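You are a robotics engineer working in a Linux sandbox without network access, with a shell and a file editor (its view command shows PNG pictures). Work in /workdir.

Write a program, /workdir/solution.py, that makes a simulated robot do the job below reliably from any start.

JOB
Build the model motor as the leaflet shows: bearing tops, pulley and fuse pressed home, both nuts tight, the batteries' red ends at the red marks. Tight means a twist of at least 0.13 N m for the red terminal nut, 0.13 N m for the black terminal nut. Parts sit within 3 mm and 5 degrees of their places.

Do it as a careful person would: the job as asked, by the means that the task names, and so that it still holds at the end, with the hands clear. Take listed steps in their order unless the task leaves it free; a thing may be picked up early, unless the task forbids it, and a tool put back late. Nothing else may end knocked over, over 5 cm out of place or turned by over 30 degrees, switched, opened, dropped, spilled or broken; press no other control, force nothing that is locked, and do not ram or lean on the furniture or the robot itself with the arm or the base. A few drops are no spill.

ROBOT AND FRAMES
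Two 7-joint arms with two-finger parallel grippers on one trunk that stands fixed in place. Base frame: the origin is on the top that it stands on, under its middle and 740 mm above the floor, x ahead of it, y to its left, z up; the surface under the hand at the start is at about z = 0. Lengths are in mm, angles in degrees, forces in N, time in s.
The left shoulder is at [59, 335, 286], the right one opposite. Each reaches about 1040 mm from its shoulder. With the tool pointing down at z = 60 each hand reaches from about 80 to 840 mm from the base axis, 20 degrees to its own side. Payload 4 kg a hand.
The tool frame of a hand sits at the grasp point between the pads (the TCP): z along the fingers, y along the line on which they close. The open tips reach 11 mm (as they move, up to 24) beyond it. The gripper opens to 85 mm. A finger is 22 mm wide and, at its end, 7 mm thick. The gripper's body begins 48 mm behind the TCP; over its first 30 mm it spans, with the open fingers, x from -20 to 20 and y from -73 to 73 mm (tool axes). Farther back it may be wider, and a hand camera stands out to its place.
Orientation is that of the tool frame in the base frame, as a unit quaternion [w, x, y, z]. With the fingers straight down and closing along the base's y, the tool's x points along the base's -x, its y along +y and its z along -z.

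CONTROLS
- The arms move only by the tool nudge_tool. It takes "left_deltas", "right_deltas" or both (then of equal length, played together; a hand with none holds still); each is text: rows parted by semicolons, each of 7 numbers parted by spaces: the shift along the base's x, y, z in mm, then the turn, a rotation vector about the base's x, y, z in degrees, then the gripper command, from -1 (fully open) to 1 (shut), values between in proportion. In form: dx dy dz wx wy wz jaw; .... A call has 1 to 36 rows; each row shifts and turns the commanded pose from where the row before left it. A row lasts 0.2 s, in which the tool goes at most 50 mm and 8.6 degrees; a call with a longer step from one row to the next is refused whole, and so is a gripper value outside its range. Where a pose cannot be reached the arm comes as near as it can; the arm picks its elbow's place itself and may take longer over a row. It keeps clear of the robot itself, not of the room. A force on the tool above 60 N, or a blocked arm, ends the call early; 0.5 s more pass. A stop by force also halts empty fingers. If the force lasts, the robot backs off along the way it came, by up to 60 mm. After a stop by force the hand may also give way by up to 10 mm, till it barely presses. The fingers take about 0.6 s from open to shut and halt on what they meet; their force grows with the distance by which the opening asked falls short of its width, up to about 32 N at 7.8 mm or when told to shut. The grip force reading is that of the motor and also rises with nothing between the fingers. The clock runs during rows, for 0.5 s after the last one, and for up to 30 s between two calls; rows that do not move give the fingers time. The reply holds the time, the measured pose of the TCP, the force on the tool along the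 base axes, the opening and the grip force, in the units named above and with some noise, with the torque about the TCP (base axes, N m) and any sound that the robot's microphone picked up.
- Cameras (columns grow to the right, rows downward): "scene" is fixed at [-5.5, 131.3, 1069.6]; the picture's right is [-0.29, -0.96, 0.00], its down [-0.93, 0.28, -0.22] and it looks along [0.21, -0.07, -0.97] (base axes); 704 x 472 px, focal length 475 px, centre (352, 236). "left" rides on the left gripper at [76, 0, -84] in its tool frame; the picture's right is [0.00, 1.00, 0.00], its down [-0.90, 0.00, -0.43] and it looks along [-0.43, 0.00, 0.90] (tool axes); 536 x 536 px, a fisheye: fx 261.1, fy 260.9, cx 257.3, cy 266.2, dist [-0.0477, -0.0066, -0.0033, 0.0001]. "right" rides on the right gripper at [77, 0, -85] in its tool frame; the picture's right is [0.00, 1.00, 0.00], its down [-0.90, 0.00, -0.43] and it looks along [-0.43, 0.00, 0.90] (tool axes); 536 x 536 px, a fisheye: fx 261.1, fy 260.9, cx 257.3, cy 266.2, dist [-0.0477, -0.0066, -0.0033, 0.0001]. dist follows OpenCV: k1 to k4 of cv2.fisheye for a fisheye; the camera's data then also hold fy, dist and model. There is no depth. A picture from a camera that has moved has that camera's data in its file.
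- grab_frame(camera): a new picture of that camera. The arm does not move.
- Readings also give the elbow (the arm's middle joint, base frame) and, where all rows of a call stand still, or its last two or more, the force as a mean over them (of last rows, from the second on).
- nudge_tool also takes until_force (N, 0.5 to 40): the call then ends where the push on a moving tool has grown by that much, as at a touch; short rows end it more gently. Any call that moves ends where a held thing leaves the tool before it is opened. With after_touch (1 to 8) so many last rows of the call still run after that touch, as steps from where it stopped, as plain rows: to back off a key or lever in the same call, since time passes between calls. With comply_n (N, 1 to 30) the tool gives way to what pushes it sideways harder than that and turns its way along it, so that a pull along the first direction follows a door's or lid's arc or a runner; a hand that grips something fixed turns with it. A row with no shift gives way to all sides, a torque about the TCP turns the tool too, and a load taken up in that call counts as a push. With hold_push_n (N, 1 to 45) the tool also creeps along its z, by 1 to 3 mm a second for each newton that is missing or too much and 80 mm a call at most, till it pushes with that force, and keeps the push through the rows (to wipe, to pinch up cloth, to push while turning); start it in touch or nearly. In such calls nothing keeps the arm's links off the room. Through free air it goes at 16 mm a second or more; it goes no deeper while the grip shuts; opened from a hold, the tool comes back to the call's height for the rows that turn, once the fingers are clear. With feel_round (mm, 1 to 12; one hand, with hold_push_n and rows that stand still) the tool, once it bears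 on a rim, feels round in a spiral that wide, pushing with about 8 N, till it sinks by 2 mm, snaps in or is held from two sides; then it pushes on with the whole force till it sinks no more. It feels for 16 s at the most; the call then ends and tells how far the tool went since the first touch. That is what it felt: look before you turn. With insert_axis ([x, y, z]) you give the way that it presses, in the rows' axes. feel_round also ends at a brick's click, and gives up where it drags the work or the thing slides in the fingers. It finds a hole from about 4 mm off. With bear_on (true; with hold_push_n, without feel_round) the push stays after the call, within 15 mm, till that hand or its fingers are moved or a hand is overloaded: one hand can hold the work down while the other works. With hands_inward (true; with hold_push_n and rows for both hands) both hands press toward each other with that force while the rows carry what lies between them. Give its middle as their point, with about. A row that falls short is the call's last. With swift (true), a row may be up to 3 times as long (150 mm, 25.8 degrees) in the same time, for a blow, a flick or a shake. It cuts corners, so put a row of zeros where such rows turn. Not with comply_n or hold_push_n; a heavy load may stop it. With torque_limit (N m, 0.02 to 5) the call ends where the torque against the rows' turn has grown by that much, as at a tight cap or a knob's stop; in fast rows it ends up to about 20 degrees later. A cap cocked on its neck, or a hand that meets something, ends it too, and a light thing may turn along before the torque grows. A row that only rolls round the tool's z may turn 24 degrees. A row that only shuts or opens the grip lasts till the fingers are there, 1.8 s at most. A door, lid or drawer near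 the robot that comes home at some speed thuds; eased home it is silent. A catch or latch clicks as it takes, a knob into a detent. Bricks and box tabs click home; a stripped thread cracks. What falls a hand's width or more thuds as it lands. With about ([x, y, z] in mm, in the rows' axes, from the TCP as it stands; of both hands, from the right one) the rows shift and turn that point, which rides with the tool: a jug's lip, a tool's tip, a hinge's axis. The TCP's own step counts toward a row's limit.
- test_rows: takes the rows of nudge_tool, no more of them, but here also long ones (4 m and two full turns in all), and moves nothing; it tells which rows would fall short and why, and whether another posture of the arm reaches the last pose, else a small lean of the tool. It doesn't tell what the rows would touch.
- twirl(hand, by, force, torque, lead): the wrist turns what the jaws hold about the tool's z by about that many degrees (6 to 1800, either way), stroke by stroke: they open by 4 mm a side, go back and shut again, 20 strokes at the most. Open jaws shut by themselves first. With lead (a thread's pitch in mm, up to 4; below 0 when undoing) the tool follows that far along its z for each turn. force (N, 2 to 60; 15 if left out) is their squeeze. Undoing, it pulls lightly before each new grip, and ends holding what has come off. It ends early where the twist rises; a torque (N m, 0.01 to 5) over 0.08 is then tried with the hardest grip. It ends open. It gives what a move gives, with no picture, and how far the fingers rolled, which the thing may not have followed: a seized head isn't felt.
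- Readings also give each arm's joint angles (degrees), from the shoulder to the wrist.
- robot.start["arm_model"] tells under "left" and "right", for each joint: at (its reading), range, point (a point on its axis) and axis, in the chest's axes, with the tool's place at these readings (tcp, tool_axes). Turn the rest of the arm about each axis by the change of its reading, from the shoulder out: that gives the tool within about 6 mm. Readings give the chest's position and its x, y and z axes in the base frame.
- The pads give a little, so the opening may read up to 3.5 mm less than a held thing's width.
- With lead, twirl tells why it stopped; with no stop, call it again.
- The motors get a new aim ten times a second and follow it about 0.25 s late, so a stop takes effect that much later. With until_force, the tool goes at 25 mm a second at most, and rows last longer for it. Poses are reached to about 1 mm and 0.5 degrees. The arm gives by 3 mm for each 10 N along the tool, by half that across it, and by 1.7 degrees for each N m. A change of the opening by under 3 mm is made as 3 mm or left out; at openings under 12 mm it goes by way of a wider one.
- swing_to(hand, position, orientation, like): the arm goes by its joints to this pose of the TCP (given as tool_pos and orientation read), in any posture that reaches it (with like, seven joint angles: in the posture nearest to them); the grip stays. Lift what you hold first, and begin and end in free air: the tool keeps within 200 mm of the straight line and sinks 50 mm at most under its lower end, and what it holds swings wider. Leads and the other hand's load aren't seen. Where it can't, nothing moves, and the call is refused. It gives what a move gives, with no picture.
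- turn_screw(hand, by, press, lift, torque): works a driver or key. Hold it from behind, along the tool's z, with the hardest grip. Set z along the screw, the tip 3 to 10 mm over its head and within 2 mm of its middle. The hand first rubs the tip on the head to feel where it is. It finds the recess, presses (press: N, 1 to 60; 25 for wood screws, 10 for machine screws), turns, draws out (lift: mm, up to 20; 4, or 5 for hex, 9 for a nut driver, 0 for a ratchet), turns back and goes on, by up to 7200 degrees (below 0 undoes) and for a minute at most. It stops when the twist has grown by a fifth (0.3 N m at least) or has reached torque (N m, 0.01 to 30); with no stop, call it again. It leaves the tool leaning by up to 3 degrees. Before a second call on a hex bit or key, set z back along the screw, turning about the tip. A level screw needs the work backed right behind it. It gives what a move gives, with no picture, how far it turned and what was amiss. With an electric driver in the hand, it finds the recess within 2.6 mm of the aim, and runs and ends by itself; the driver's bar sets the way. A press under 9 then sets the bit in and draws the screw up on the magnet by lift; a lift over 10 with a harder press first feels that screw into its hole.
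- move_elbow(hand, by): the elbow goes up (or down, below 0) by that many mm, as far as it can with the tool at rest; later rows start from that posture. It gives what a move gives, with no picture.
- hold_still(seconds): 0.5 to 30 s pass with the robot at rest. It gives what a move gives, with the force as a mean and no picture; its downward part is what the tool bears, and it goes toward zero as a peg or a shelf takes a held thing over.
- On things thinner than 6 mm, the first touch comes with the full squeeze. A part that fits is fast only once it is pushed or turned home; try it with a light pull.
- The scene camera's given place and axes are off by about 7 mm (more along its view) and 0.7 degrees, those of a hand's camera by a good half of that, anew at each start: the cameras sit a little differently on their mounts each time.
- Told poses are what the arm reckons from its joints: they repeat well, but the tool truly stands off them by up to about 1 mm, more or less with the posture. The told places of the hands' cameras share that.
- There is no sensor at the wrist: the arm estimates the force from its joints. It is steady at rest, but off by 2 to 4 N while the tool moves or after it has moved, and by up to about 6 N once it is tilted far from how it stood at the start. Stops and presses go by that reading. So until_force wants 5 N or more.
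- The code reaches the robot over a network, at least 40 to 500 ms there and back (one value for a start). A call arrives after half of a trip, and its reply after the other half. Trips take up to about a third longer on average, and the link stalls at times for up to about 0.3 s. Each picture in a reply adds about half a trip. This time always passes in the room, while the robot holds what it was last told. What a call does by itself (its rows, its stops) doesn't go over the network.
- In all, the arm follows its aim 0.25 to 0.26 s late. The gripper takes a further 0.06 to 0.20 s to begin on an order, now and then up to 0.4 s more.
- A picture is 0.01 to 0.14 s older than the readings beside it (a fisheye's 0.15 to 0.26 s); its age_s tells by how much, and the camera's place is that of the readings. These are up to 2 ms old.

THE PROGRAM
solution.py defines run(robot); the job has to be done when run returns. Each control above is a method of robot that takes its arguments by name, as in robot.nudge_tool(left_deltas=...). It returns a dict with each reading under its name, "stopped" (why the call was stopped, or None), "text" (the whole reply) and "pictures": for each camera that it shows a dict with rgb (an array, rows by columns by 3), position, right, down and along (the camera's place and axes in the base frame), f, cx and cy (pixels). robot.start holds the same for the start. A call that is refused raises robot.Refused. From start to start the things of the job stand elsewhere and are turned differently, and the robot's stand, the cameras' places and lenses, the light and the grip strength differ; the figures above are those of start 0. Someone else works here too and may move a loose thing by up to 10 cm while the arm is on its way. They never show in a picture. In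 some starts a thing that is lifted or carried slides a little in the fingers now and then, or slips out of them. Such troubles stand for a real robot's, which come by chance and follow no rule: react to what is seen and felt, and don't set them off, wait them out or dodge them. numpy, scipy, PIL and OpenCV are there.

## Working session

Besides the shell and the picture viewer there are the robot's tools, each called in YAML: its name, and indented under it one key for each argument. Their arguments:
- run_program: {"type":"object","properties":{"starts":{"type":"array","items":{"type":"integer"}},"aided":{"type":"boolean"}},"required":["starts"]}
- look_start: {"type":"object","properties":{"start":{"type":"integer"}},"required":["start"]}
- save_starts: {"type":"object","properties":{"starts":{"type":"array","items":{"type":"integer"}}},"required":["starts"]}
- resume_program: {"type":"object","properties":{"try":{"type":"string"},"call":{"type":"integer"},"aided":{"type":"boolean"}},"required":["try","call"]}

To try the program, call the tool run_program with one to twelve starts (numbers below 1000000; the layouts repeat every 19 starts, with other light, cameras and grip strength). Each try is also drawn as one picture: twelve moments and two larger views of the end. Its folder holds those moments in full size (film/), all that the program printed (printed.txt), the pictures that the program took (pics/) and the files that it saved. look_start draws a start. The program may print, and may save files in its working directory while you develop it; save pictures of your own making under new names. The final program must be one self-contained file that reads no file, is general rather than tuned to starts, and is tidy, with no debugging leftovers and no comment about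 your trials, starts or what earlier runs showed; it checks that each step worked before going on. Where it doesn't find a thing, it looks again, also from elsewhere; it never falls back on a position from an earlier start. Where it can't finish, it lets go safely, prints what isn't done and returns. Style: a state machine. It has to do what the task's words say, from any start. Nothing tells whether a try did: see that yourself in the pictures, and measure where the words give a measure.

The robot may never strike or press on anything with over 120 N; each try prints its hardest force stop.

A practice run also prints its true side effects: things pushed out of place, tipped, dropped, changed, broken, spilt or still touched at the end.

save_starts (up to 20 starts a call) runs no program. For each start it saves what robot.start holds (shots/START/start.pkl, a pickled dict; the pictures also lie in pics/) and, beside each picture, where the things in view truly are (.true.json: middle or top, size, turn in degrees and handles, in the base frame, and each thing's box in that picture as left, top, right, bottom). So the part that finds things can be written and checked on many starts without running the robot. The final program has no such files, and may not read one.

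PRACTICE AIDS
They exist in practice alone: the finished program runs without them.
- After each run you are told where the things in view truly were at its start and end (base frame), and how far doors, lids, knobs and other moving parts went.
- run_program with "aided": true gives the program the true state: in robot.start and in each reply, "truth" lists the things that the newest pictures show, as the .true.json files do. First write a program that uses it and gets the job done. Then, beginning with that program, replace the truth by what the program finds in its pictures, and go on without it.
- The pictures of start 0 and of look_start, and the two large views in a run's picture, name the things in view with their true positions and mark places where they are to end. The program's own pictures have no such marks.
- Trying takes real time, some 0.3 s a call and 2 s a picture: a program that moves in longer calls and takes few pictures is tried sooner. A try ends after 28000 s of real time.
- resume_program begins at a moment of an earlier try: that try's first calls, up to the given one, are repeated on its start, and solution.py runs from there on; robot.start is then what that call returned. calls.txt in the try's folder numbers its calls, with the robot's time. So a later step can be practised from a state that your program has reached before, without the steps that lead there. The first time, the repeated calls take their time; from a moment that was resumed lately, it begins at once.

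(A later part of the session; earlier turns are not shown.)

```bash
cd /workdir && cat src/a_geom.py src/b_kin.py src/c_shape.py
```

```text
import itertools
from collections import Counter, namedtuple
from contextlib import suppress
from functools import cached_property, lru_cache

import cv2
import numpy as np
from scipy.optimize import least_squares
from scipy.spatial.distance import cdist
from scipy.spatial.transform import Rotation

# ---------------------------------------------------------------------------
# Geometry: poses are 4 x 4 matrices, lengths are in mm and angles in degrees
# ---------------------------------------------------------------------------

EX, EY, EZ = np.eye(3)


def unit(v):
    v = np.asarray(v, float)
    return v / np.maximum(np.linalg.norm(v, axis=-1, keepdims=True), 1e-12)


def turn(axis, angle):
    return Rotation.from_rotvec(unit(axis) * np.radians(angle)).as_matrix()


def pose(position=(0, 0, 0), rotation=None):
    out = np.eye(4)
    out[:3, 3] = position
    if rotation is not None:
        out[:3, :3] = rotation
    return out


def inverse(frame):
    rotation = frame[:3, :3].T
    return pose(-rotation @ frame[:3, 3], rotation)


def apply(frame, points):
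    return np.asarray(points, float) @ frame[:3, :3].T + frame[:3, 3]


def shifted(frame, by):
    return pose(frame[:3, 3] + by, frame[:3, :3])


def backed(tool, distance):
    return shifted(tool, -distance * tool[:3, 2])


def twist(vector):
    """The pose given by a shift (mm) and a rotation vector (radians)."""
    return pose(vector[:3], Rotation.from_rotvec(vector[3:]).as_matrix())


def rotvec(rotation):
    return Rotation.from_matrix(rotation).as_rotvec(degrees=True)


def gap(a, b):
    """Distance and angle between two poses."""
    return (float(np.linalg.norm(a[:3, 3] - b[:3, 3])),
            float(np.linalg.norm(rotvec(a[:3, :3] @ b[:3, :3].T))))


def axes(y, z):
    """The rotation whose z axis is z and whose y axis is nearest to y."""
    z = unit(z)
    x = unit(np.cross(y, z))
    return np.column_stack([x, np.cross(z, x), z])


def downward(yaw, lean=0.0):
    """Tool orientation: fingers down, turned by yaw, leaning away from the camera side."""
    return turn(EZ, yaw) @ turn(EY, -lean) @ np.diag([-1.0, 1.0, -1.0])


def heading(vector):
    return float(np.degrees(np.arctan2(vector[1], vector[0])))


def wrap(angle):
    return (angle + 180.0) % 360.0 - 180.0


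def between(a, b, share):
    """The pose part of the way along the straight move from a to b."""
    rotation = Rotation.from_rotvec(share * rotvec(b[:3, :3] @ a[:3, :3].T), degrees=True)
    return pose(a[:3, 3] + share * (b[:3, 3] - a[:3, 3]), rotation.as_matrix() @ a[:3, :3])


def slope(a, b=EZ):
    """The angle between two unit vectors."""
    return np.degrees(np.arccos(np.clip(np.dot(a, b), -1, 1)))


def corners(low, high):
    return np.array(list(itertools.product(*zip(low, high))), float)


# ---------------------------------------------------------------------------
# Arm kinematics
# ---------------------------------------------------------------------------

def spin(axis, angles):
    """Rotation matrices about one axis, for an array of angles in radians."""
    k = np.cross(np.eye(3), axis)
    return (np.eye(3) + np.sin(angles)[:, None, None] * k
            + (1 - np.cos(angles))[:, None, None] * (k @ k))


class Kinematics:
    """Forward and inverse kinematics of one arm, built from the robot's own arm model."""

    def __init__(self, model, chest):
        self.at = np.array(model["at"], float)
        self.limits = np.array(model["range"], float)
        self.points = apply(chest, model["point"])
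        self.axes = unit(model["axis"]) @ chest[:3, :3].T
        tool = Rotation.from_matrix(np.array(model["tool_axes"]).T).as_matrix()
        self.tool = chest @ pose(model["tcp"], tool)
        tool, points, directions = (a[0] for a in self.forward(np.zeros((1, 7))))
        self.signs = np.sign(directions[:, 1] + directions[:, 2])
        self.shoulder = np.array([*points[0, :2], points[1, 2]])
        self.upper = points[3, 2] - points[1, 2]
        self.fore = points[5, 2] - points[3, 2]
        self.hand = tool[2, 3] - points[5, 2]
        self.flange = tool[:3, :3]

    def forward(self, joints):
        """Tool poses, joint places and joint axes for rows of joint angles."""
        angles = np.radians(np.atleast_2d(joints) - self.at)
        frame = np.tile(np.eye(4), (len(angles), 1, 1))
        step = frame.copy()
        points, directions = [], []
        for i, (point, axis) in enumerate(zip(self.points, self.axes)):
            points.append(frame[:, :3, :3] @ point + frame[:, :3, 3])
            directions.append(frame[:, :3, :3] @ axis)
            step[:, :3, :3] = spin(axis, angles[:, i])
            step[:, :3, 3] = point - step[:, :3, :3] @ point
            frame = frame @ step
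        return frame @ self.tool, np.stack(points, 1), np.stack(directions, 1)

    def postures(self, tools, swivels):
        """Joint angles for tool poses, the elbow swung out of the vertical plane by swivels.

        A pose that is out of reach gives NaN."""
        tools = np.asarray(tools).reshape(-1, 4, 4)
        swivels = np.radians(np.broadcast_to(swivels, len(tools)))[:, None]
        reach = tools[:, :3, 3] - self.hand * tools[:, :3, 2] - self.shoulder
        length = np.linalg.norm(reach, axis=1, keepdims=True)
        line = reach / length
        along = (self.upper ** 2 - self.fore ** 2 + length ** 2) / (2 * length)
        height = np.sqrt(np.maximum(self.upper ** 2 - along ** 2, 1.0))
        side = unit(np.cross(line, EZ))
        up = np.cross(side, line)
        elbow = along * line + height * (np.cos(swivels) * up + np.sin(swivels) * side)
        ahead = np.where((elbow[:, :2] * line[:, :2]).sum(1) < 0, -1.0, 1.0)
        q1 = np.arctan2(ahead * elbow[:, 1], ahead * elbow[:, 0])
        q2 = np.arctan2(ahead * np.hypot(elbow[:, 0], elbow[:, 1]), elbow[:, 2])
        frame = spin(EZ, q1) @ spin(EY, q2)
        fore = np.einsum("nji,nj->ni", frame, reach - elbow)
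        q3 = np.arctan2(fore[:, 1], fore[:, 0])
        q4 = np.arctan2(np.hypot(fore[:, 0], fore[:, 1]), fore[:, 2])
        frame = frame @ spin(EZ, q3) @ spin(EY, q4)
        wrist = frame.transpose(0, 2, 1) @ tools[:, :3, :3] @ self.flange.T
        flip = np.where(wrist[:, 0, 2] < -0.5 * np.abs(wrist[:, 1, 2]), -1.0, 1.0)
        q5 = np.arctan2(flip * wrist[:, 1, 2], flip * wrist[:, 0, 2])
        q6 = flip * np.arccos(np.clip(wrist[:, 2, 2], -1, 1))
        q7 = np.arctan2(flip * wrist[:, 2, 1], -flip * wrist[:, 2, 0])
        joints = np.degrees(np.stack([q1, q2, q3, q4, q5, q6, q7], 1)) * self.signs
        joints, error = self.follow(joints, tools)
        joints[error > 0.5] = np.nan
        return joints

    def follow(self, joints, tools, rounds=3):
        """Move joints by the least amount that puts the tool at the given poses."""
        joints = np.array(joints, float).reshape(-1, 7)
        tools = np.asarray(tools).reshape(-1, 4, 4)
        for i in range(rounds + 1):
            now, points, directions = self.forward(joints)
            rotation = Rotation.from_matrix(tools[:, :3, :3] @ now[:, :3, :3].transpose(0, 2, 1))
            error = np.hstack([tools[:, :3, 3] - now[:, :3, 3], 300 * rotation.as_rotvec()])
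            if i == rounds:
                break
            lever = now[:, None, :3, 3] - points
            jacobian = np.concatenate([np.cross(directions, lever), 300 * directions], 2)
            normal = jacobian.transpose(0, 2, 1) @ jacobian + 25 * np.eye(6)
            step = (jacobian @ np.linalg.solve(normal, error[..., None]))[..., 0]
            joints += np.clip(np.degrees(step), -20, 20)
        return joints, np.linalg.norm(error, axis=1)

    def slack(self, joints):
        """How far each joint is from the nearer end of its range."""
        return np.minimum(joints - self.limits[:, 0], self.limits[:, 1] - joints)


# ---------------------------------------------------------------------------
# Solid models: unions of boxes and cylinders, with their edges and skin
# ---------------------------------------------------------------------------

def ticks(low, high, spacing):
    count = max(1, int(round((high - low) / spacing)))
    return low + (np.arange(count) + 0.5) * (high - low) / count


class Box:
    """A box between the given x, y and z bounds; its upright edges may be rounded."""

    def __init__(self, x, y, z, colour, corner=0.0):
        self.low, self.high = np.sort(np.array([x, y, z], float), axis=1).T
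        self.colour, self.corner = colour, corner

    def contains(self, points, margin=0.0):
        inside = ((points > self.low - margin) & (points < self.high + margin)).all(-1)
        if self.corner:
            out = np.maximum(self.low + self.corner - points, points - self.high + self.corner)
            inside &= np.linalg.norm(np.maximum(out[..., :2], 0), axis=-1) < self.corner + margin
        return inside

    def edges(self, spacing):
        """Rows of (point, normal of one face, normal of the other)."""
        rows, eye, ends = [], np.eye(3), (self.low, self.high)
        for a in range(2 if self.corner else 3):
            b, c = (a + 1) % 3, (a + 2) % 3
            for i, j in np.ndindex(2, 2):
                for t in ticks(self.low[a] + self.corner, self.high[a] - self.corner, spacing):
                    rows.append([eye[a] * t + eye[b] * ends[i][b] + eye[c] * ends[j][c],
                                 eye[b] * (2 * i - 1), eye[c] * (2 * j - 1)])
        if self.corner:
            middle, half = (self.low + self.high) / 2, (self.high - self.low) / 2
            for angle in ticks(0, 2 * np.pi, np.pi / 4):
                out = np.array([np.cos(angle), np.sin(angle), 0])
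                point = middle + np.sign(out) * (half - self.corner) + out * self.corner
                rows += [[point + EZ * half * side, out, EZ * side] for side in (-1, 1)]
        return rows

    def skin(self, spacing):
        """Rows of (point, normal)."""
        rows, eye = [], np.eye(3)
        for a in range(3):
            b, c = (a + 1) % 3, (a + 2) % 3
            for u in ticks(self.low[b], self.high[b], spacing):
                for v in ticks(self.low[c], self.high[c], spacing):
                    rows += [[eye[a] * end[a] + eye[b] * u + eye[c] * v, eye[a] * side]
                             for end, side in ((self.low, -1), (self.high, 1))]
        return rows


class Cylinder:
    """A cylinder along the x, y or z axis (0, 1 or 2) through a point."""

    def __init__(self, axis, span, radius, colour, through=(0, 0, 0)):
        self.axis, self.radius, self.colour = axis, radius, colour
        self.across = [(axis + 1) % 3, (axis + 2) % 3]
        self.middle = np.array(through, float)
        self.middle[axis] = np.mean(span)
        half = np.full(3, float(radius))
        half[axis] = abs(span[1] - span[0]) / 2
        self.low, self.high = self.middle - half, self.middle + half

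    def contains(self, points):
        radial = np.linalg.norm((points - self.middle)[..., self.across], axis=-1)
        along = points[..., self.axis]
        return (radial < self.radius) & (along > self.low[self.axis]) & (along < self.high[self.axis])

    def spokes(self, radius, spacing):
        angles = ticks(0, 2 * np.pi, min(spacing / radius, 0.8))
        out = np.zeros((len(angles), 3))
        out[:, self.across] = np.column_stack([np.cos(angles), np.sin(angles)])
        return out

    def faces(self):
        axis = np.eye(3)[self.axis]
        return [(self.middle + axis * (self.high - self.middle) * side, axis * side) for side in (-1, 1)]

    def edges(self, spacing):
        return [[centre + out * self.radius, out, normal]
                for centre, normal in self.faces() for out in self.spokes(self.radius, spacing)]

    def skin(self, spacing):
        axis = np.eye(3)[self.axis]
        rows = [[self.middle + axis * (t - self.middle[self.axis]) + out * self.radius, out]
                for t in ticks(self.low[self.axis], self.high[self.axis], spacing)
                for out in self.spokes(self.radius, spacing)]
        return rows + [[centre + out * radius, normal] for centre, normal in self.faces()
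                       for radius in ticks(0, self.radius, spacing)
                       for out in self.spokes(radius, spacing)]

    def flanks(self, eye, spacing):
        """Points and normals on the two lines where sight from the eye grazes the cylinder."""
        axis = np.eye(3)[self.axis]
        toward = (eye - self.middle) * (1 - axis)
        cosine = min(self.radius / max(np.linalg.norm(toward), 1e-6), 1.0)
        toward = unit(toward)
        sideways = np.cross(axis, toward) * np.sqrt(1 - cosine ** 2)
        along = ticks(self.low[self.axis], self.high[self.axis], spacing) - self.middle[self.axis]
        normals = np.repeat([cosine * toward + sideways, cosine * toward - sideways], len(along), 0)
        return self.middle + np.tile(along, 2)[:, None] * axis + self.radius * normals, normals


def walls(centre, inner, thickness, z, colour):
    """The four walls round a rectangular pocket."""
    (x, y), a, b = centre, inner[0] / 2, inner[1] / 2
    t = thickness
    return ([Box((x + s * a, x + s * (a + t)), (y - b, y + b), z, colour) for s in (-1, 1)]
            + [Box((x - a - t, x + a + t), (y + s * b, y + s * (b + t)), z, colour) for s in (-1, 1)])


def disc(centre, radius, normal, colour):
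    """A round patch on a face: a printed dot or the mouth of a hole."""
    axis = int(np.argmax(np.abs(normal)))
    return Cylinder(axis, (centre[axis], centre[axis] + 0.04 * normal[axis]), radius, colour, centre)


class Shape:
    """A union of solids, with sample points on its edges and on its skin."""

    def __init__(self, solids, spacing=2.0):
        self.solids, self.spacing = solids, spacing
        self.colours = np.array([s.colour for s in solids])
        self.bounds = np.array([[s.low, s.high] for s in solids])
        self.low, self.high = self.bounds[:, 0].min(0), self.bounds[:, 1].max(0)
        self.middle = (self.low + self.high) / 2
        self.radius = float(np.linalg.norm(self.high - self.middle))

    def owner(self, points):
        """Index of the solid that holds each point, or -1."""
        found = np.full(points.shape[:-1], -1)
        for i, solid in enumerate(self.solids):
            found[solid.contains(points)] = i
        return found

    @cached_property
    def edges(self):
        """Points where the union has a crease or changes colour, tangents, and ways out."""
        rows = [s.edges(self.spacing) for s in self.solids]
        index = np.repeat(np.arange(len(rows)), [len(r) for r in rows])
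        point, first, second = np.array(sum(rows, [])).transpose(1, 0, 2)
        a, b, c = (self.owner(point + 0.1 * side) for side in (first - second, second - first, first + second))
        convex = (a < 0) & (b < 0) & (c < 0)
        concave = (c >= 0) & ((a < 0) != (b < 0))
        seam = (c < 0) & ((a < 0) != (b < 0)) & (self.colours[np.maximum(a, b)] != self.colours[index])
        free = (first + second) * (c < 0)[:, None] + (first - second) * ((a < 0) * 1 - (b < 0))[:, None]
        keep = convex | concave | seam
        return point[keep], np.cross(first, second)[keep], unit(free)[keep]

    @cached_property
    def skin(self):
        """Points on the surface, their normals and their colours."""
        rows = [s.skin(1.5 * self.spacing) for s in self.solids]
        point, normal = np.array(sum(rows, [])).transpose(1, 0, 2)
        under = self.owner(point - 0.01 * normal)
        keep = (self.owner(point + 0.01 * normal) < 0) & (under >= 0)
        return point[keep], normal[keep], self.colours[under[keep]]

    @cached_property
    def cloud(self):
        return np.vstack([self.edges[0], self.skin[0]])

    def entries(self, eye, way, margin=0.0):
        """For rays eye + t * way: the t at which each enters each solid (inf if it does not),
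        and the axis of the flat face that it enters by (3 for a cylinder's side)."""
        way = np.where(np.abs(way) < 1e-9, 1e-9, way)
        near, far = [], []
        for k in range(3):
            a = (self.bounds[:, 0, k] - margin - eye[k]) / way[:, k, None]
            b = (self.bounds[:, 1, k] + margin - eye[k]) / way[:, k, None]
            near.append(np.minimum(a, b))
            far.append(np.maximum(a, b))
        enter = np.maximum(np.maximum(near[0], near[1]), near[2])
        leave = np.minimum(np.minimum(far[0], far[1]), far[2])
        face = np.where(enter == near[0], 0, np.where(enter == near[1], 1, 2))
        for i, s in enumerate(self.solids):
            if isinstance(s, Cylinder):
                start, flat = (eye - s.middle)[s.across], way[:, s.across]
                square = (flat ** 2).sum(1)
                nearest = -(flat @ start) / square
                half = np.sqrt(np.maximum(nearest ** 2 - (start @ start - (s.radius + margin) ** 2) / square, 0))
                face[nearest - half > enter[:, i], i] = 3
                enter[:, i] = np.maximum(enter[:, i], nearest - half)
                leave[:, i] = np.minimum(leave[:, i], nearest + half)
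            elif s.corner:
                inside = eye + way * (enter[:, i] + 0.3 * np.minimum(leave[:, i] - enter[:, i], 0.005))[:, None]
                middle = eye + way * ((enter[:, i] + leave[:, i]) / 2)[:, None]
                leave[~(s.contains(inside, margin) | s.contains(middle, margin)), i] = -1
        return np.where((enter < leave) & (leave > 0), enter, np.inf), face

    def hides(self, eye, points, margin=0.0):
        """Which points are hidden from the eye by this shape, grown by a margin."""
        return self.entries(eye, points - eye, margin)[0].min(1) < 1

    def cast(self, eye, points):
        """Colour and normal of the surface seen in the direction of each point ('' for none)."""
        way = points - eye
        enter, face = self.entries(eye, way)
        rows, first = np.arange(len(way)), enter.argmin(1)
        enter, face = enter[rows, first], face[rows, first]
        hit = np.isfinite(enter)
        normal = -np.sign(way) * np.vstack([np.eye(3), np.zeros(3)])[face]
        for i, s in enumerate(self.solids):
            side = hit & (first == i) & (face == 3)
            if side.any():
                normal[side] = unit((eye + enter[side, None] * way[side] - s.middle) * (np.arange(3) != s.axis))
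        return np.where(hit, self.colours[first], ""), normal

    def outline(self, eye):
        """The edge samples seen from the eye: points, tangents and directions across the edge."""
        point, tangent, free = ([v] for v in self.edges)
        for s in self.solids:
            if isinstance(s, Cylinder):
                flank, normal = s.flanks(eye, self.spacing)
                point.append(flank)
                free.append(normal)
                tangent.append(np.tile(np.eye(3)[s.axis], (len(flank), 1)))
        point, free, tangent = map(np.concatenate, (point, free, tangent))
        seen = ~self.hides(eye, point + 0.1 * free)
        point, free, tangent = point[seen], free[seen], tangent[seen]
        across = unit(np.cross(tangent, point - eye))
        return point, tangent, across * np.where((across * free).sum(1) < 0, -1.0, 1.0)[:, None]
```

```bash
cd /workdir && cat src/e_kit.py src/f_search.py
```

```text
# ---------------------------------------------------------------------------
# The kit: its parts, how they may lie and be held, and the steps of the leaflet
# ---------------------------------------------------------------------------

TABLE, TRAY, PLATE = 0.0, 5.0, 14.0
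FLOOR = (TABLE + TRAY) / 2
AXIS_Y, AXIS_Z = 26.0, 57.7
BOTH = (-1, 1)

UPRIGHT = np.eye(3)
ON_FACE, ON_EDGE, ON_HEAD = turn(EY, 90), turn(EX, 90), turn(EX, 180)
HALF_TURNS = [UPRIGHT, turn(EZ, 180)]
FLIPS = HALF_TURNS + [turn(EX, 180), turn(EY, 180)]


class Kind:
    """A kind of part.

    grips: (closing axis, x, y, z bounds) of the places where the pads may close on it;
    rests: the ways in which it may lie; alike: turns about its middle that leave it the same;
    round_axis: the axis about which any turn leaves it the same; stands: the rests in which it
    may be set down to be taken from above; rigour: over 1 for a kind that is easily confused with
    other things, as a bearing top is with a paper label."""

    def __init__(self, name, colour, solids, grips, rests, alike=(UPRIGHT,), round_axis=None, spacing=1.2,
                 stands=(UPRIGHT,), rigour=1.0):
        self.name, self.colour, self.shape, self.rigour = name, colour, Shape(solids, spacing), rigour
        self.grips, self.rests, self.round_axis, self.stands = grips, rests, round_axis, list(stands)
        self.waist = min(min(self.shape.high - self.shape.low) / 2, 16)
        middle = pose(self.shape.middle)
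        self.alike = [middle @ pose(rotation=r) @ inverse(middle) for r in alike]

    @cached_property
    def lies(self):
        """For each rest, frames turned all ways about the vertical, the coloured faces over the origin."""
        step = min(np.degrees(3 * self.shape.spacing / self.shape.radius), 10)
        anchor = self.shape.skin[0][self.shape.skin[2] == self.colour].mean(0)
        lies = []
        for rest in self.rests:
            first = self.resting(rest, (0, 0, 0))
            first = shifted(first, -apply(first, anchor) * (1, 1, 0))
            same = [gap(self.nearest(pose(rotation=turn(EZ, a)) @ first, first), first)[1] < 1 for a in (90, 180)]
            span = 1 if same[0] else 180 if same[1] else 360
            lies.append([pose(rotation=turn(EZ, yaw)) @ first for yaw in ticks(0, span, step)])
        return lies

    def spins(self, frame):
        """The frame turned about the part's round axis, if it has one; a lying part keeps y near level."""
        if self.round_axis is None:
            return [frame]
        axis, angles = frame[:3, :3] @ self.round_axis, range(0, 360, 15)
        if abs(axis[2]) < 0.9:
            frame = self.spun(frame, np.cross(EZ, axis))
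            angles = [a + b for a in (0, 180) for b in (0, 4, -4, 8, -8, 15, -15, 24, -24)]
        return [frame @ pose(rotation=turn(self.round_axis, angle)) for angle in angles]

    def variants(self, frame):
        """All frames that describe the part standing at this frame."""
        return [spin for a in self.alike for spin in self.spins(frame @ a)]

    def spun(self, frame, y):
        """The frame turned about the round axis till its y axis is nearest to y."""
        local = y @ frame[:3, :3]
        angle = np.degrees(np.arctan2(np.cross(EY, local) @ self.round_axis, local[1]))
        return frame @ pose(rotation=turn(self.round_axis, angle))

    def nearest(self, frame, goal):
        """Of all frames that describe the part standing at frame, the one most like goal."""
        frames = [frame @ a for a in self.alike]
        if self.round_axis is not None:
            frames = [self.spun(f, goal[:3, 1]) for f in frames]
        return min(frames, key=lambda f: gap(f, goal)[1])

    def steadied(self, frame, most=12):
        """The frame with its lean taken out, or None if the part leans by more than most."""
        lean = frame[2, :3]
        if self.round_axis is not None and abs(lean @ self.round_axis) < 0.7:
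            upward = unit(lean - self.round_axis * (lean @ self.round_axis))
        else:
            upward = np.round(0.7 * lean)
        if not upward.any() or slope(lean, upward) > most:
            return None
        middle = pose(self.shape.middle)
        return frame @ middle @ twist(np.r_[0, 0, 0, np.cross(upward, lean)]) @ inverse(middle)

    def foot(self, frame):
        """The height of the part's lowest point."""
        return float((self.shape.cloud @ frame[2, :3]).min() + frame[2, 3])

    def resting(self, rotation, position):
        """The frame of the part with its middle over a position and its lowest point on it."""
        drop = self.foot(pose(rotation=rotation))
        return pose(np.array(position, float) - [*(rotation @ self.shape.middle)[:2], drop], rotation)


def yoke_side(s):
    return ([Box((-19.8, 19.8), (35.5 * s, 38.2 * s), (0, 45), "steel"),
             Box((-17.8, 17.8), (22.5 * s, 33.5 * s), (3.2, 28.5), "dark")]
            + walls((0, 28 * s), (35.6, 11), 1.7, (3.2, 37.8), "dark"))


def magnet(name, colour):
    bounds = (-17, 17), (-5, 5), (0, 30)
    return Kind(name, colour, [Box(*bounds, colour)], [(1, *bounds), (0, *bounds)],
                [UPRIGHT, ON_EDGE, ON_FACE], FLIPS)


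def nut(name, colour):
    return Kind(name, colour,
                [Cylinder(2, (0, 3.2), 6, colour), Cylinder(2, (3.2, 14.4), 9.3, colour),
                 disc((0, 0, 14.4), 2.6, EZ, "hole"), disc((0, 0, 0), 2.6, -EZ, "hole")],
                [(1, (0, 0), (-9.3, 9.3), (3.2, 14.4))],
                [UPRIGHT, ON_FACE, turn(EY, 45), turn(EY, 135), ON_HEAD], round_axis=EZ, spacing=1.0,
                stands=[UPRIGHT, ON_FACE])


BASE = Kind(
    "base", "cream",
    [Box((-107.5, 107.5), (-74.5, 74.5), (0, PLATE), "cream", 8)]
    + walls((-24, AXIS_Y), (41, 78), 2.4, (PLATE, 18), "cream")
    + [wall for s in BOTH for wall in walls((62 * s, AXIS_Y), (10.8, 24.8), 2.7, (PLATE, 23), "cream")]
    + [wall for y in (62, -10) for wall in walls((32, y), (17, 17), 2.4, (PLATE, 18), "cream")]
    + [Cylinder(2, (PLATE, 67), 2.3, "metal", (32, y, 0)) for y in (62, -10)]
    + [wall for x in (-68, -6) for wall in walls((x, -52), (52.4, 28), 2.4, (PLATE, 22.6), "dark")]
    + [Box((x - 26.2, x + 26.2), (-66, -38), (PLATE, PLATE + 0.3), "dark") for x in (-68, -6)]
    + walls((56, -52), (15.6, 4.2), 2.5, (PLATE, 21.7), "dark")
    + [disc((52, 62, PLATE), 4.8, EZ, "red"), disc((52, -10, PLATE), 4.8, EZ, "dark")],
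    [], [UPRIGHT], spacing=2.5)
YOKE = Kind("yoke", "steel", [Box((-19.8, 19.8), (-35.5, 35.5), (0, 3.2), "steel")] + yoke_side(1) + yoke_side(-1),
            [(1, (-20, 20), (-38.3, 38.3), (0, 45)), (1, (-19, 19), (20.8, 38.3), (3, 38)),
             (0, (-19.8, 19.8), (21, 38), (3, 38))],
            [UPRIGHT, ON_FACE, ON_EDGE, ON_HEAD], HALF_TURNS, spacing=1.8, stands=[UPRIGHT, ON_FACE])
RED_MAGNET, BLUE_MAGNET = magnet("red magnet", "red"), magnet("blue magnet", "blue")
POST = Kind("bearing post", "blue",
            [Box((-5, 5), (-12, 12), (0, 9.2), "blue"), Box((-7, 7), (-16, 16), (9.2, 40.3), "blue")]
            + [Box((-7, 7), (3.2 * s, 16 * s), (40.3, 47), "blue") for s in BOTH]
            + [Cylinder(2, (47, 52.8), 2.1, "blue", (0, 10 * s, 0)) for s in BOTH],
            [(axis, (-7, 7), (-16, 16), (9.2, 47)) for axis in (0, 1)],
            [UPRIGHT, ON_FACE, ON_EDGE], HALF_TURNS)
ARMATURE = Kind("armature", "copper",
                [Cylinder(0, (-47, 110), 2.8, "metal"), Cylinder(0, (-18, 18), 18.9, "core"),
                 Cylinder(0, (-22, 22), 13.5, "copper"), Cylinder(0, (22, 46.2), 3.9, "sleeve"),
                 Cylinder(0, (46.2, 66.2), 7.9, "copper"), Cylinder(0, (-28, -25), 6, "white"),
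                 Cylinder(0, (73.5, 76.5), 6, "white"), Cylinder(0, (94.5, 96.5), 5, "metal")],
                [(1, (46.2, 66.2), (-7.9, 7.9), (0, 0))],
                [UPRIGHT, turn(EY, 8)], round_axis=EX, spacing=1.5)
TOP = Kind("bearing top", "white",
           [Box((-6.5, 6.5), (-16.3, 16.3), (0, 12), "white", 4.7)]
           + [disc((0, 10 * s, 6 + 6 * t), 2.25, t * EZ, "hole") for s in BOTH for t in BOTH],
           [(1, (-2, 2), (-16.3, 16.3), (0, 12)), (0, (-6.5, 6.5), (-11, 11), (0, 12))],
           [UPRIGHT, ON_FACE], FLIPS, spacing=1.0, rigour=1.35)
PULLEY = Kind("pulley", "orange",
              [Cylinder(2, (0, 3.5), 16, "orange"), Cylinder(2, (3.5, 9.7), 13, "orange"),
               Cylinder(2, (9.7, 13.2), 16, "orange"), disc((0, 0, 13.2), 3.4, EZ, "hole"),
               disc((0, 0, 0), 3.4, -EZ, "hole")],
              [(1, (0, 0), (-16, 16), (0, 13.2))], [UPRIGHT, ON_FACE], [UPRIGHT, ON_HEAD], EZ,
              stands=[ON_FACE])
HOLDER = Kind("brush holder", "brown",
              walls((0, 0), (5.8, 5.8), 5.1, (0, 48), "brown")
              + [Box((-4, 4), (8, 19.8), (39.5, 47.3), "brass"), Box((-3, 3), (19.8, 27), (40.5, 46.6), "dark")],
              [(0, (-8, 8), (-8, 8), (0, 48)), (1, (-8, 8), (-8, 8), (0, 38))],
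              [UPRIGHT, ON_FACE, ON_FACE.T, ON_EDGE, turn(EX, -65), ON_HEAD], stands=[UPRIGHT, ON_FACE])
RED_NUT, BLACK_NUT = nut("red nut", "red"), nut("black nut", "dark")
FUSE = Kind("fuse", "yellow",
            [Box((-9.4, 9.4), (-3, 3), (0, 12.2), "yellow"), Box((-7.3, 7.3), (-1.5, 1.5), (-6.6, 0), "metal")],
            [(axis, (-9.4, 9.4), (-3, 3), (0, 12.2)) for axis in (0, 1)]
            + [(2, (-7.3, 7.3), (-2, 2), (-6.6, 12.2))],
            [ON_EDGE, UPRIGHT, ON_HEAD, ON_FACE], HALF_TURNS, spacing=0.8, stands=[ON_EDGE])
BATTERY = Kind("battery", "green",
               [Cylinder(0, (-23.4, 11.3), 12.9, "green"), Cylinder(0, (11.3, 23.4), 12.9, "red"),
                Cylinder(0, (23.4, 25.8), 2.5, "metal")],
               [(1, (-23, 23), (-13, 13), (0, 0))], [UPRIGHT, ON_FACE.T], round_axis=EX, spacing=1.5)

# From the commutator's rear end to the outer face of a pulley that is home.
HUB_SPAN = 63.9

# The two stands that hold the armature in its tray, in the frame of the armature lying on them.
STANDS = Shape([Box((x - 4, x + 4), (-15, 15), (-24, 5), "dark") for x in (-36, 86)])

# seat: the part's frame on the base; depth: how far it slides in, along way; host: the step whose
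# part takes it; finish: what is still to be done once it is there; drop: how far short of its
# seat it is let go.
Step = namedtuple("Step", "name kind seat depth host finish way drop", defaults=(None, None, -EZ, 0.0))

STEPS = [
    Step("yoke", YOKE, pose((-24, AXIS_Y, PLATE)), 4.0),
    Step("red magnet", RED_MAGNET, pose((-24, AXIS_Y + 28, 42.7)), 9.3, "yoke"),
    Step("blue magnet", BLUE_MAGNET, pose((-24, AXIS_Y - 28, 42.7)), 9.3, "yoke"),
    Step("rear post", POST, pose((-62, AXIS_Y, 14.3)), 9.0),
    Step("front post", POST, pose((62, AXIS_Y, 14.3)), 9.0),
    Step("armature", ARMATURE, pose((-24.2, AXIS_Y, AXIS_Z)), 6.5),
    Step("rear bearing top", TOP, pose((-62, AXIS_Y, 61.5)), 6.0, "rear post", "press"),
    Step("front bearing top", TOP, pose((62, AXIS_Y, 61.5)), 6.0, "front post", "press"),
    Step("pulley", PULLEY, pose((72.5, AXIS_Y, AXIS_Z), ON_FACE), 13.0, "armature", "pinch", -EX, 1.5),
    Step("red side brush holder", HOLDER, pose((32, 62, PLATE), turn(EZ, 180)), 53.0),
    Step("black side brush holder", HOLDER, pose((32, -10, PLATE)), 53.0),
    Step("red nut", RED_NUT, pose((32, 62, 62)), 5.0, None, "tighten"),
    Step("black nut", BLACK_NUT, pose((32, -10, 62)), 5.0, None, "tighten"),
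    Step("fuse", FUSE, pose((56, -52, 21.7)), 6.6, None, "press"),
    Step("rear battery", BATTERY, pose((-68.6, -52, 27.2)), 8.4, drop=2.0),
    Step("front battery", BATTERY, pose((-6.6, -52, 27.2)), 8.4, drop=2.0),
]
STEP = {step.name: step for step in STEPS}


# ---------------------------------------------------------------------------
# Finding things in pictures
# ---------------------------------------------------------------------------

# The score from which a find needs no closer look.
SURE = 0.6


class Part:
    """A thing of the kit, where it was seen, and how well the pictures bore that out."""

    def __init__(self, kind, frame, score=1.0, trust=1.0):
        self.kind, self.frame, self.score, self.trust = kind, frame, score, trust
        self.misses, self.bumps = 0, np.zeros((0, 3))

    @property
    def middle(self):
        return apply(self.frame, self.kind.shape.middle)

    @property
    def cloud(self):
        return apply(self.frame, self.kind.shape.cloud)

    @property
    def blocker(self):
        return self.kind.shape, self.frame, 0.7

    def covers(self, point):
        return np.hypot(*(self.cloud[:, :2] - point[:2]).T).min() < 4

    def share_in(self, other):
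        local = apply(inverse(other.frame) @ self.frame, self.kind.shape.skin[0][::7])
        return ((local > other.kind.shape.low) & (local < other.kind.shape.high)).all(1).mean()

    def overlaps(self, other):
        return max(self.share_in(other), other.share_in(self)) > 0.25


class Grid:
    """A level grid of square cells between two corners."""

    def __init__(self, low, high, cell):
        self.low, self.cell = np.array(low[:2], float), cell
        self.size = (np.ceil((np.array(high[:2]) - self.low) / cell) + 1).astype(int)
        self.places = self.low + cell * np.indices(self.size).transpose(1, 2, 0)

    def points(self, z):
        return np.dstack([self.places, np.full(self.size, float(z))])

    def cells(self, points):
        return tuple(np.clip(np.round((points[..., :2] - self.low) / self.cell).astype(int), 0, self.size - 1).T)

    def mosaic(self, views, z, layer):
        """The mean over the views of layer(view), nearer views counting more, and its weight."""
        points, total, weights = self.points(z), 0.0, 1e-9
        for view in views:
            pixels = view.project(points)
            weight = (sample(view.clear, pixels) * view.in_picture(pixels)
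                      * (300 / np.linalg.norm(points - view.eye, axis=2)) ** 6)
            total, weights = total + weight * sample(layer(view), pixels), weights + weight
        return total / weights, weights


def spots(kind, views, grid, floor):
    """The places on a grid where a patch of the kind's colour and size shows, the plainest first."""
    size = np.sqrt(np.sort(kind.shape.high - kind.shape.low)[:2].prod())
    like, _ = grid.mosaic(views, floor + kind.waist, lambda v: v.likeness(kind.colour))
    sigma = 0.45 * size / grid.cell
    blob = cv2.GaussianBlur(like, None, sigma) - cv2.GaussianBlur(like, None, 2.5 * sigma)
    peaks = (blob > 0.05) & (blob >= cv2.dilate(blob, np.ones((5, 5))))
    alone = blob * (1 - cv2.GaussianBlur(like, None, 4 * sigma)) ** 3
    return grid.points(floor + kind.waist)[peaks][np.argsort(-alone[peaks])]


def best_views(views, point, radius, count):
    """The nearest views that show the surroundings of a point, each from another side if possible."""
    around = point + radius * np.array([EX, -EX, EY, -EY, 0 * EZ])
    options = [(np.linalg.norm(v.eye - point) * (1 + 1.5 * np.mean(~v.sees(around))), v)
               for v in views if v.sees(around).sum() >= 3]
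    chosen = []
    while options and len(chosen) < count:
        def cost(option):
            apart = min((slope(unit(option[1].eye - point), unit(v.eye - point)) for v in chosen), default=25)
            return option[0] * (1.5 - min(apart, 25) / 50)
        best = min(options, key=cost)
        options.remove(best)
        if not chosen or best[0] < 2 * np.linalg.norm(chosen[0].eye - point):
            chosen.append(best[1])
    return chosen


class Stencil:
    """Scores poses of a part near a point: its colours should show inside its outline, not round it."""

    def __init__(self, kind, views, point, play):
        self.kind, self.views, self.height = kind, views, point[2]
        cell = 1.9 * kind.shape.spacing
        reach = int(np.ceil(play / cell))
        extent = 2 * kind.shape.radius + (reach + 5) * cell
        self.grid = Grid(point - extent, point + extent, cell)
        self.shifts = np.indices((2 * reach + 1,) * 2).reshape(2, -1).T - reach
        self.names = [name for name in COLOURS if name in kind.shape.colours]
        self.labels = np.array([self.names.index(c) + 1 if c in COLOURS else -1 for c in kind.shape.skin[2]])
        self.layers = []
        for view in views:
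            pixels = view.project(self.grid.points(self.height))
            layers = [sample(view.likeness(name), pixels) for name in [kind.colour] + self.names]
            self.layers.append(np.array(layers).ravel())

    def scores(self, frame):
        """The score for each shift of a frame."""
        points, total = apply(frame, self.kind.shape.skin[0]), 0.0
        offsets = self.shifts @ (self.grid.size[1], 1)
        for view, layers in zip(self.views, self.layers):
            way = points - view.eye
            order = np.argsort(-np.einsum("nk,nk->n", way, way))
            drawn = np.zeros(self.grid.size, np.int16)
            drawn[self.grid.cells((view.eye + way * (self.height - view.eye[2]) / way[:, 2:])[order])] = self.labels[order]
            inside = np.flatnonzero(drawn > 0)
            ring = np.flatnonzero((cv2.dilate((drawn != 0).astype(np.uint8), np.ones((5, 5))) > 0) & (drawn == 0))
            inside = inside + drawn.ravel()[inside].astype(int) * drawn.size
            if len(inside):
                total = total + (layers.take(inside + offsets[:, None], mode="clip").mean(1)
                                 - layers.take(ring + offsets[:, None], mode="clip").mean(1))
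        return total / len(self.views) + np.zeros(len(offsets))

    def best(self, frame):
        scores = self.scores(frame)
        shift = self.shifts[scores.argmax()] * self.grid.cell
        return Part(self.kind, shifted(frame, (*shift, 0)), float(scores.max()))


def guesses(kind, views, place, floor):
    """Rough poses for a part that lies near a place: up to two clearly different ones for each rest."""
    stencil = Stencil(kind, views, np.array([*place[:2], floor + kind.waist]), 6 + 0.25 * kind.shape.radius)
    kept = []
    for lies in kind.lies:
        found = sorted((stencil.best(shifted(lie, (*place[:2], floor))) for lie in lies), key=lambda s: -s.score)
        apart = [s for s in found if gap(kind.nearest(s.frame, found[0].frame), found[0].frame)[1] > 50]
        kept += found[:1] + [s for s in apart[:1] if s.score > 0.85 * found[0].score]
    best = max(guess.score for guess in kept)
    return [guess.frame for guess in kept if guess.score > max(0.7 * best, 0.15)]


def reaches(views, point, doubt):
    """Search widths in pixels for a fit that starts up to doubt mm off."""
    first = max(doubt * view.focal[0] / np.linalg.norm(view.eye - point) for view in views)
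    return np.geomspace(np.clip(first, 2.5, 12), 1.5, 4)


def locate_base(view, near):
    """The base's pose as one picture alone shows it, when it stands about at a frame."""
    start = Stencil(BASE, [view], apply(near, (0, 0, PLATE)), 10).best(near).frame
    for doubt, spread in ((7, (8, 8, 3, 1, 1, 4)), (2, (8, 8, 8, 3, 3, 3))):
        found = fit(BASE.shape, start, [view], spread, reaches([view], near[:3, 3], doubt))
        start = found.frame
    return found


def calibrate(lens, views, near):
    """Find how a camera sits from views of the base from several sides; gives the base's pose.

    The lens is left as it was, and None is given, if the views do not agree."""
    fits = [(view, locate_base(view, near)) for view in views]
    seen = [(view.told, inverse(view.camera) @ found.frame) for view, found in fits if found.support > 0.5]
    marks = corners((-80, -60, PLATE), (80, 60, PLATE))[::2]

    def misses(x):
        base = apply(near @ twist(x[6:]), marks)
        return np.array([apply(told @ twist(x[:6]) @ relative, marks) - base for told, relative in seen])

    def residuals(x):
        base = near @ twist(x[6:])
        return np.r_[misses(x).ravel(), x[:3] / 20, x[3:6] * 30, base[2, 3], 300 * base[:2, 2]]

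    if len(seen) < 4:
        return None
    solution = least_squares(residuals, np.zeros(12), loss="soft_l1", f_scale=0.4).x
    if np.median(np.abs(misses(solution))) > 0.5:
        return None
    lens.correction = twist(solution[:6])
    return near @ twist(solution[6:])


def settle(kind, views, frame, doubt, others=()):
    """Fit a lying part that is up to doubt mm off, first as it should rest, then more freely."""
    middle = apply(frame, kind.shape.middle)
    rough = fit(kind.shape, frame, views, (4, 4, 3, 1, 1, 6), reaches(views, middle, doubt), others)
    return fit(kind.shape, rough.frame, views, (2, 2, 2, 4, 4, 4), (2.5, 2, 1.5), others)


def rate(kind, views, found):
    """How well colours and edges together bear out a fitted pose; very plain edges will do alone."""
    colours = Stencil(kind, views, apply(found.frame, kind.shape.middle), 0).scores(found.frame)[0]
    return float(max(colours, 1.5 * (found.support - 0.5), 0) * found.support) ** (kind.rigour / 2)


def identify(kind, views, place, floor, others=(), known=None, trust=1.0):
    """The best pose for a part of this kind near a place, or None.

    A known frame is tried too; its score is multiplied by trust."""
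    near = best_views(views, place, 0.6 * kind.shape.radius, 2 if known is None else 3)
    found = []
    for frame in guesses(kind, near, place, floor) + ([] if known is None else [known]) if near else []:
        fitted = settle(kind, near, frame, 3 + 0.03 * kind.shape.radius, others)
        sunk = max(-kind.foot(fitted.frame) - 1.5, 0)
        unusual = max((fitted.frame @ a)[2, :3] @ kind.rests[0][2] for a in kind.alike) < 0.95
        weight = np.exp(-sunk / 8 - 0.04 * unusual) * (trust if frame is known else 1)
        found.append(Part(kind, fitted.frame, weight * rate(kind, near, fitted)))
    return max(found, key=lambda s: s.score, default=None)


def steady(kind, views, frame, others):
    """The pose in which a part lies squarely on the table or a tray, if the views allow that."""
    square = kind.steadied(frame)
    if square is None:
        return frame
    fits = [(0.85, fit(kind.shape, frame, views, (2, 2, 2, 4, 4, 4), (2, 1.5), others))]
    for floor in (TABLE, TRAY):
        drop = floor - kind.foot(square)
        if abs(drop) < 4:
            fits.append((1 - (drop / 12) ** 2, fit(kind.shape, shifted(square, drop * EZ), views,
                                                   (2, 2, 0.12, 0.05, 0.05, 4), (4, 3, 2, 1.5), others)))
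    trace('steady', [(round(f.support, 2), round(kind.foot(f.frame), 1)) for _, f in fits])
    return max(fits, key=lambda f: f[0] * f[1].support)[1].frame


def search(wanted, views, grid, known, allowed, floor=FLOOR):
    """Look for a list of kinds on a grid, away from the known things; gives the parts found."""
    found, blockers = [], [thing.blocker for thing in known]
    for kind in dict.fromkeys(wanted):
        places = (p for p in spots(kind, views, grid, floor) if allowed(p) and not any(t.covers(p) for t in known))
        count = wanted.count(kind)
        finds = filter(None, (identify(kind, views, place, floor, blockers) for place in places))
        for rank, part in enumerate(itertools.islice(finds, 20), 1):
            found.append(part)
            if rank >= 3 + 2 * count and sum(p.kind is kind and p.score >= SURE for p in found) >= count:
                break
    taken = []
    for part in sorted(found, key=lambda p: -p.score):
        if (part.score > 0.35 and sum(t.kind is part.kind for t in taken) < wanted.count(part.kind)
                and not any(part.overlaps(thing) for thing in [*known, *taken])):
            taken.append(part)
    return taken
```

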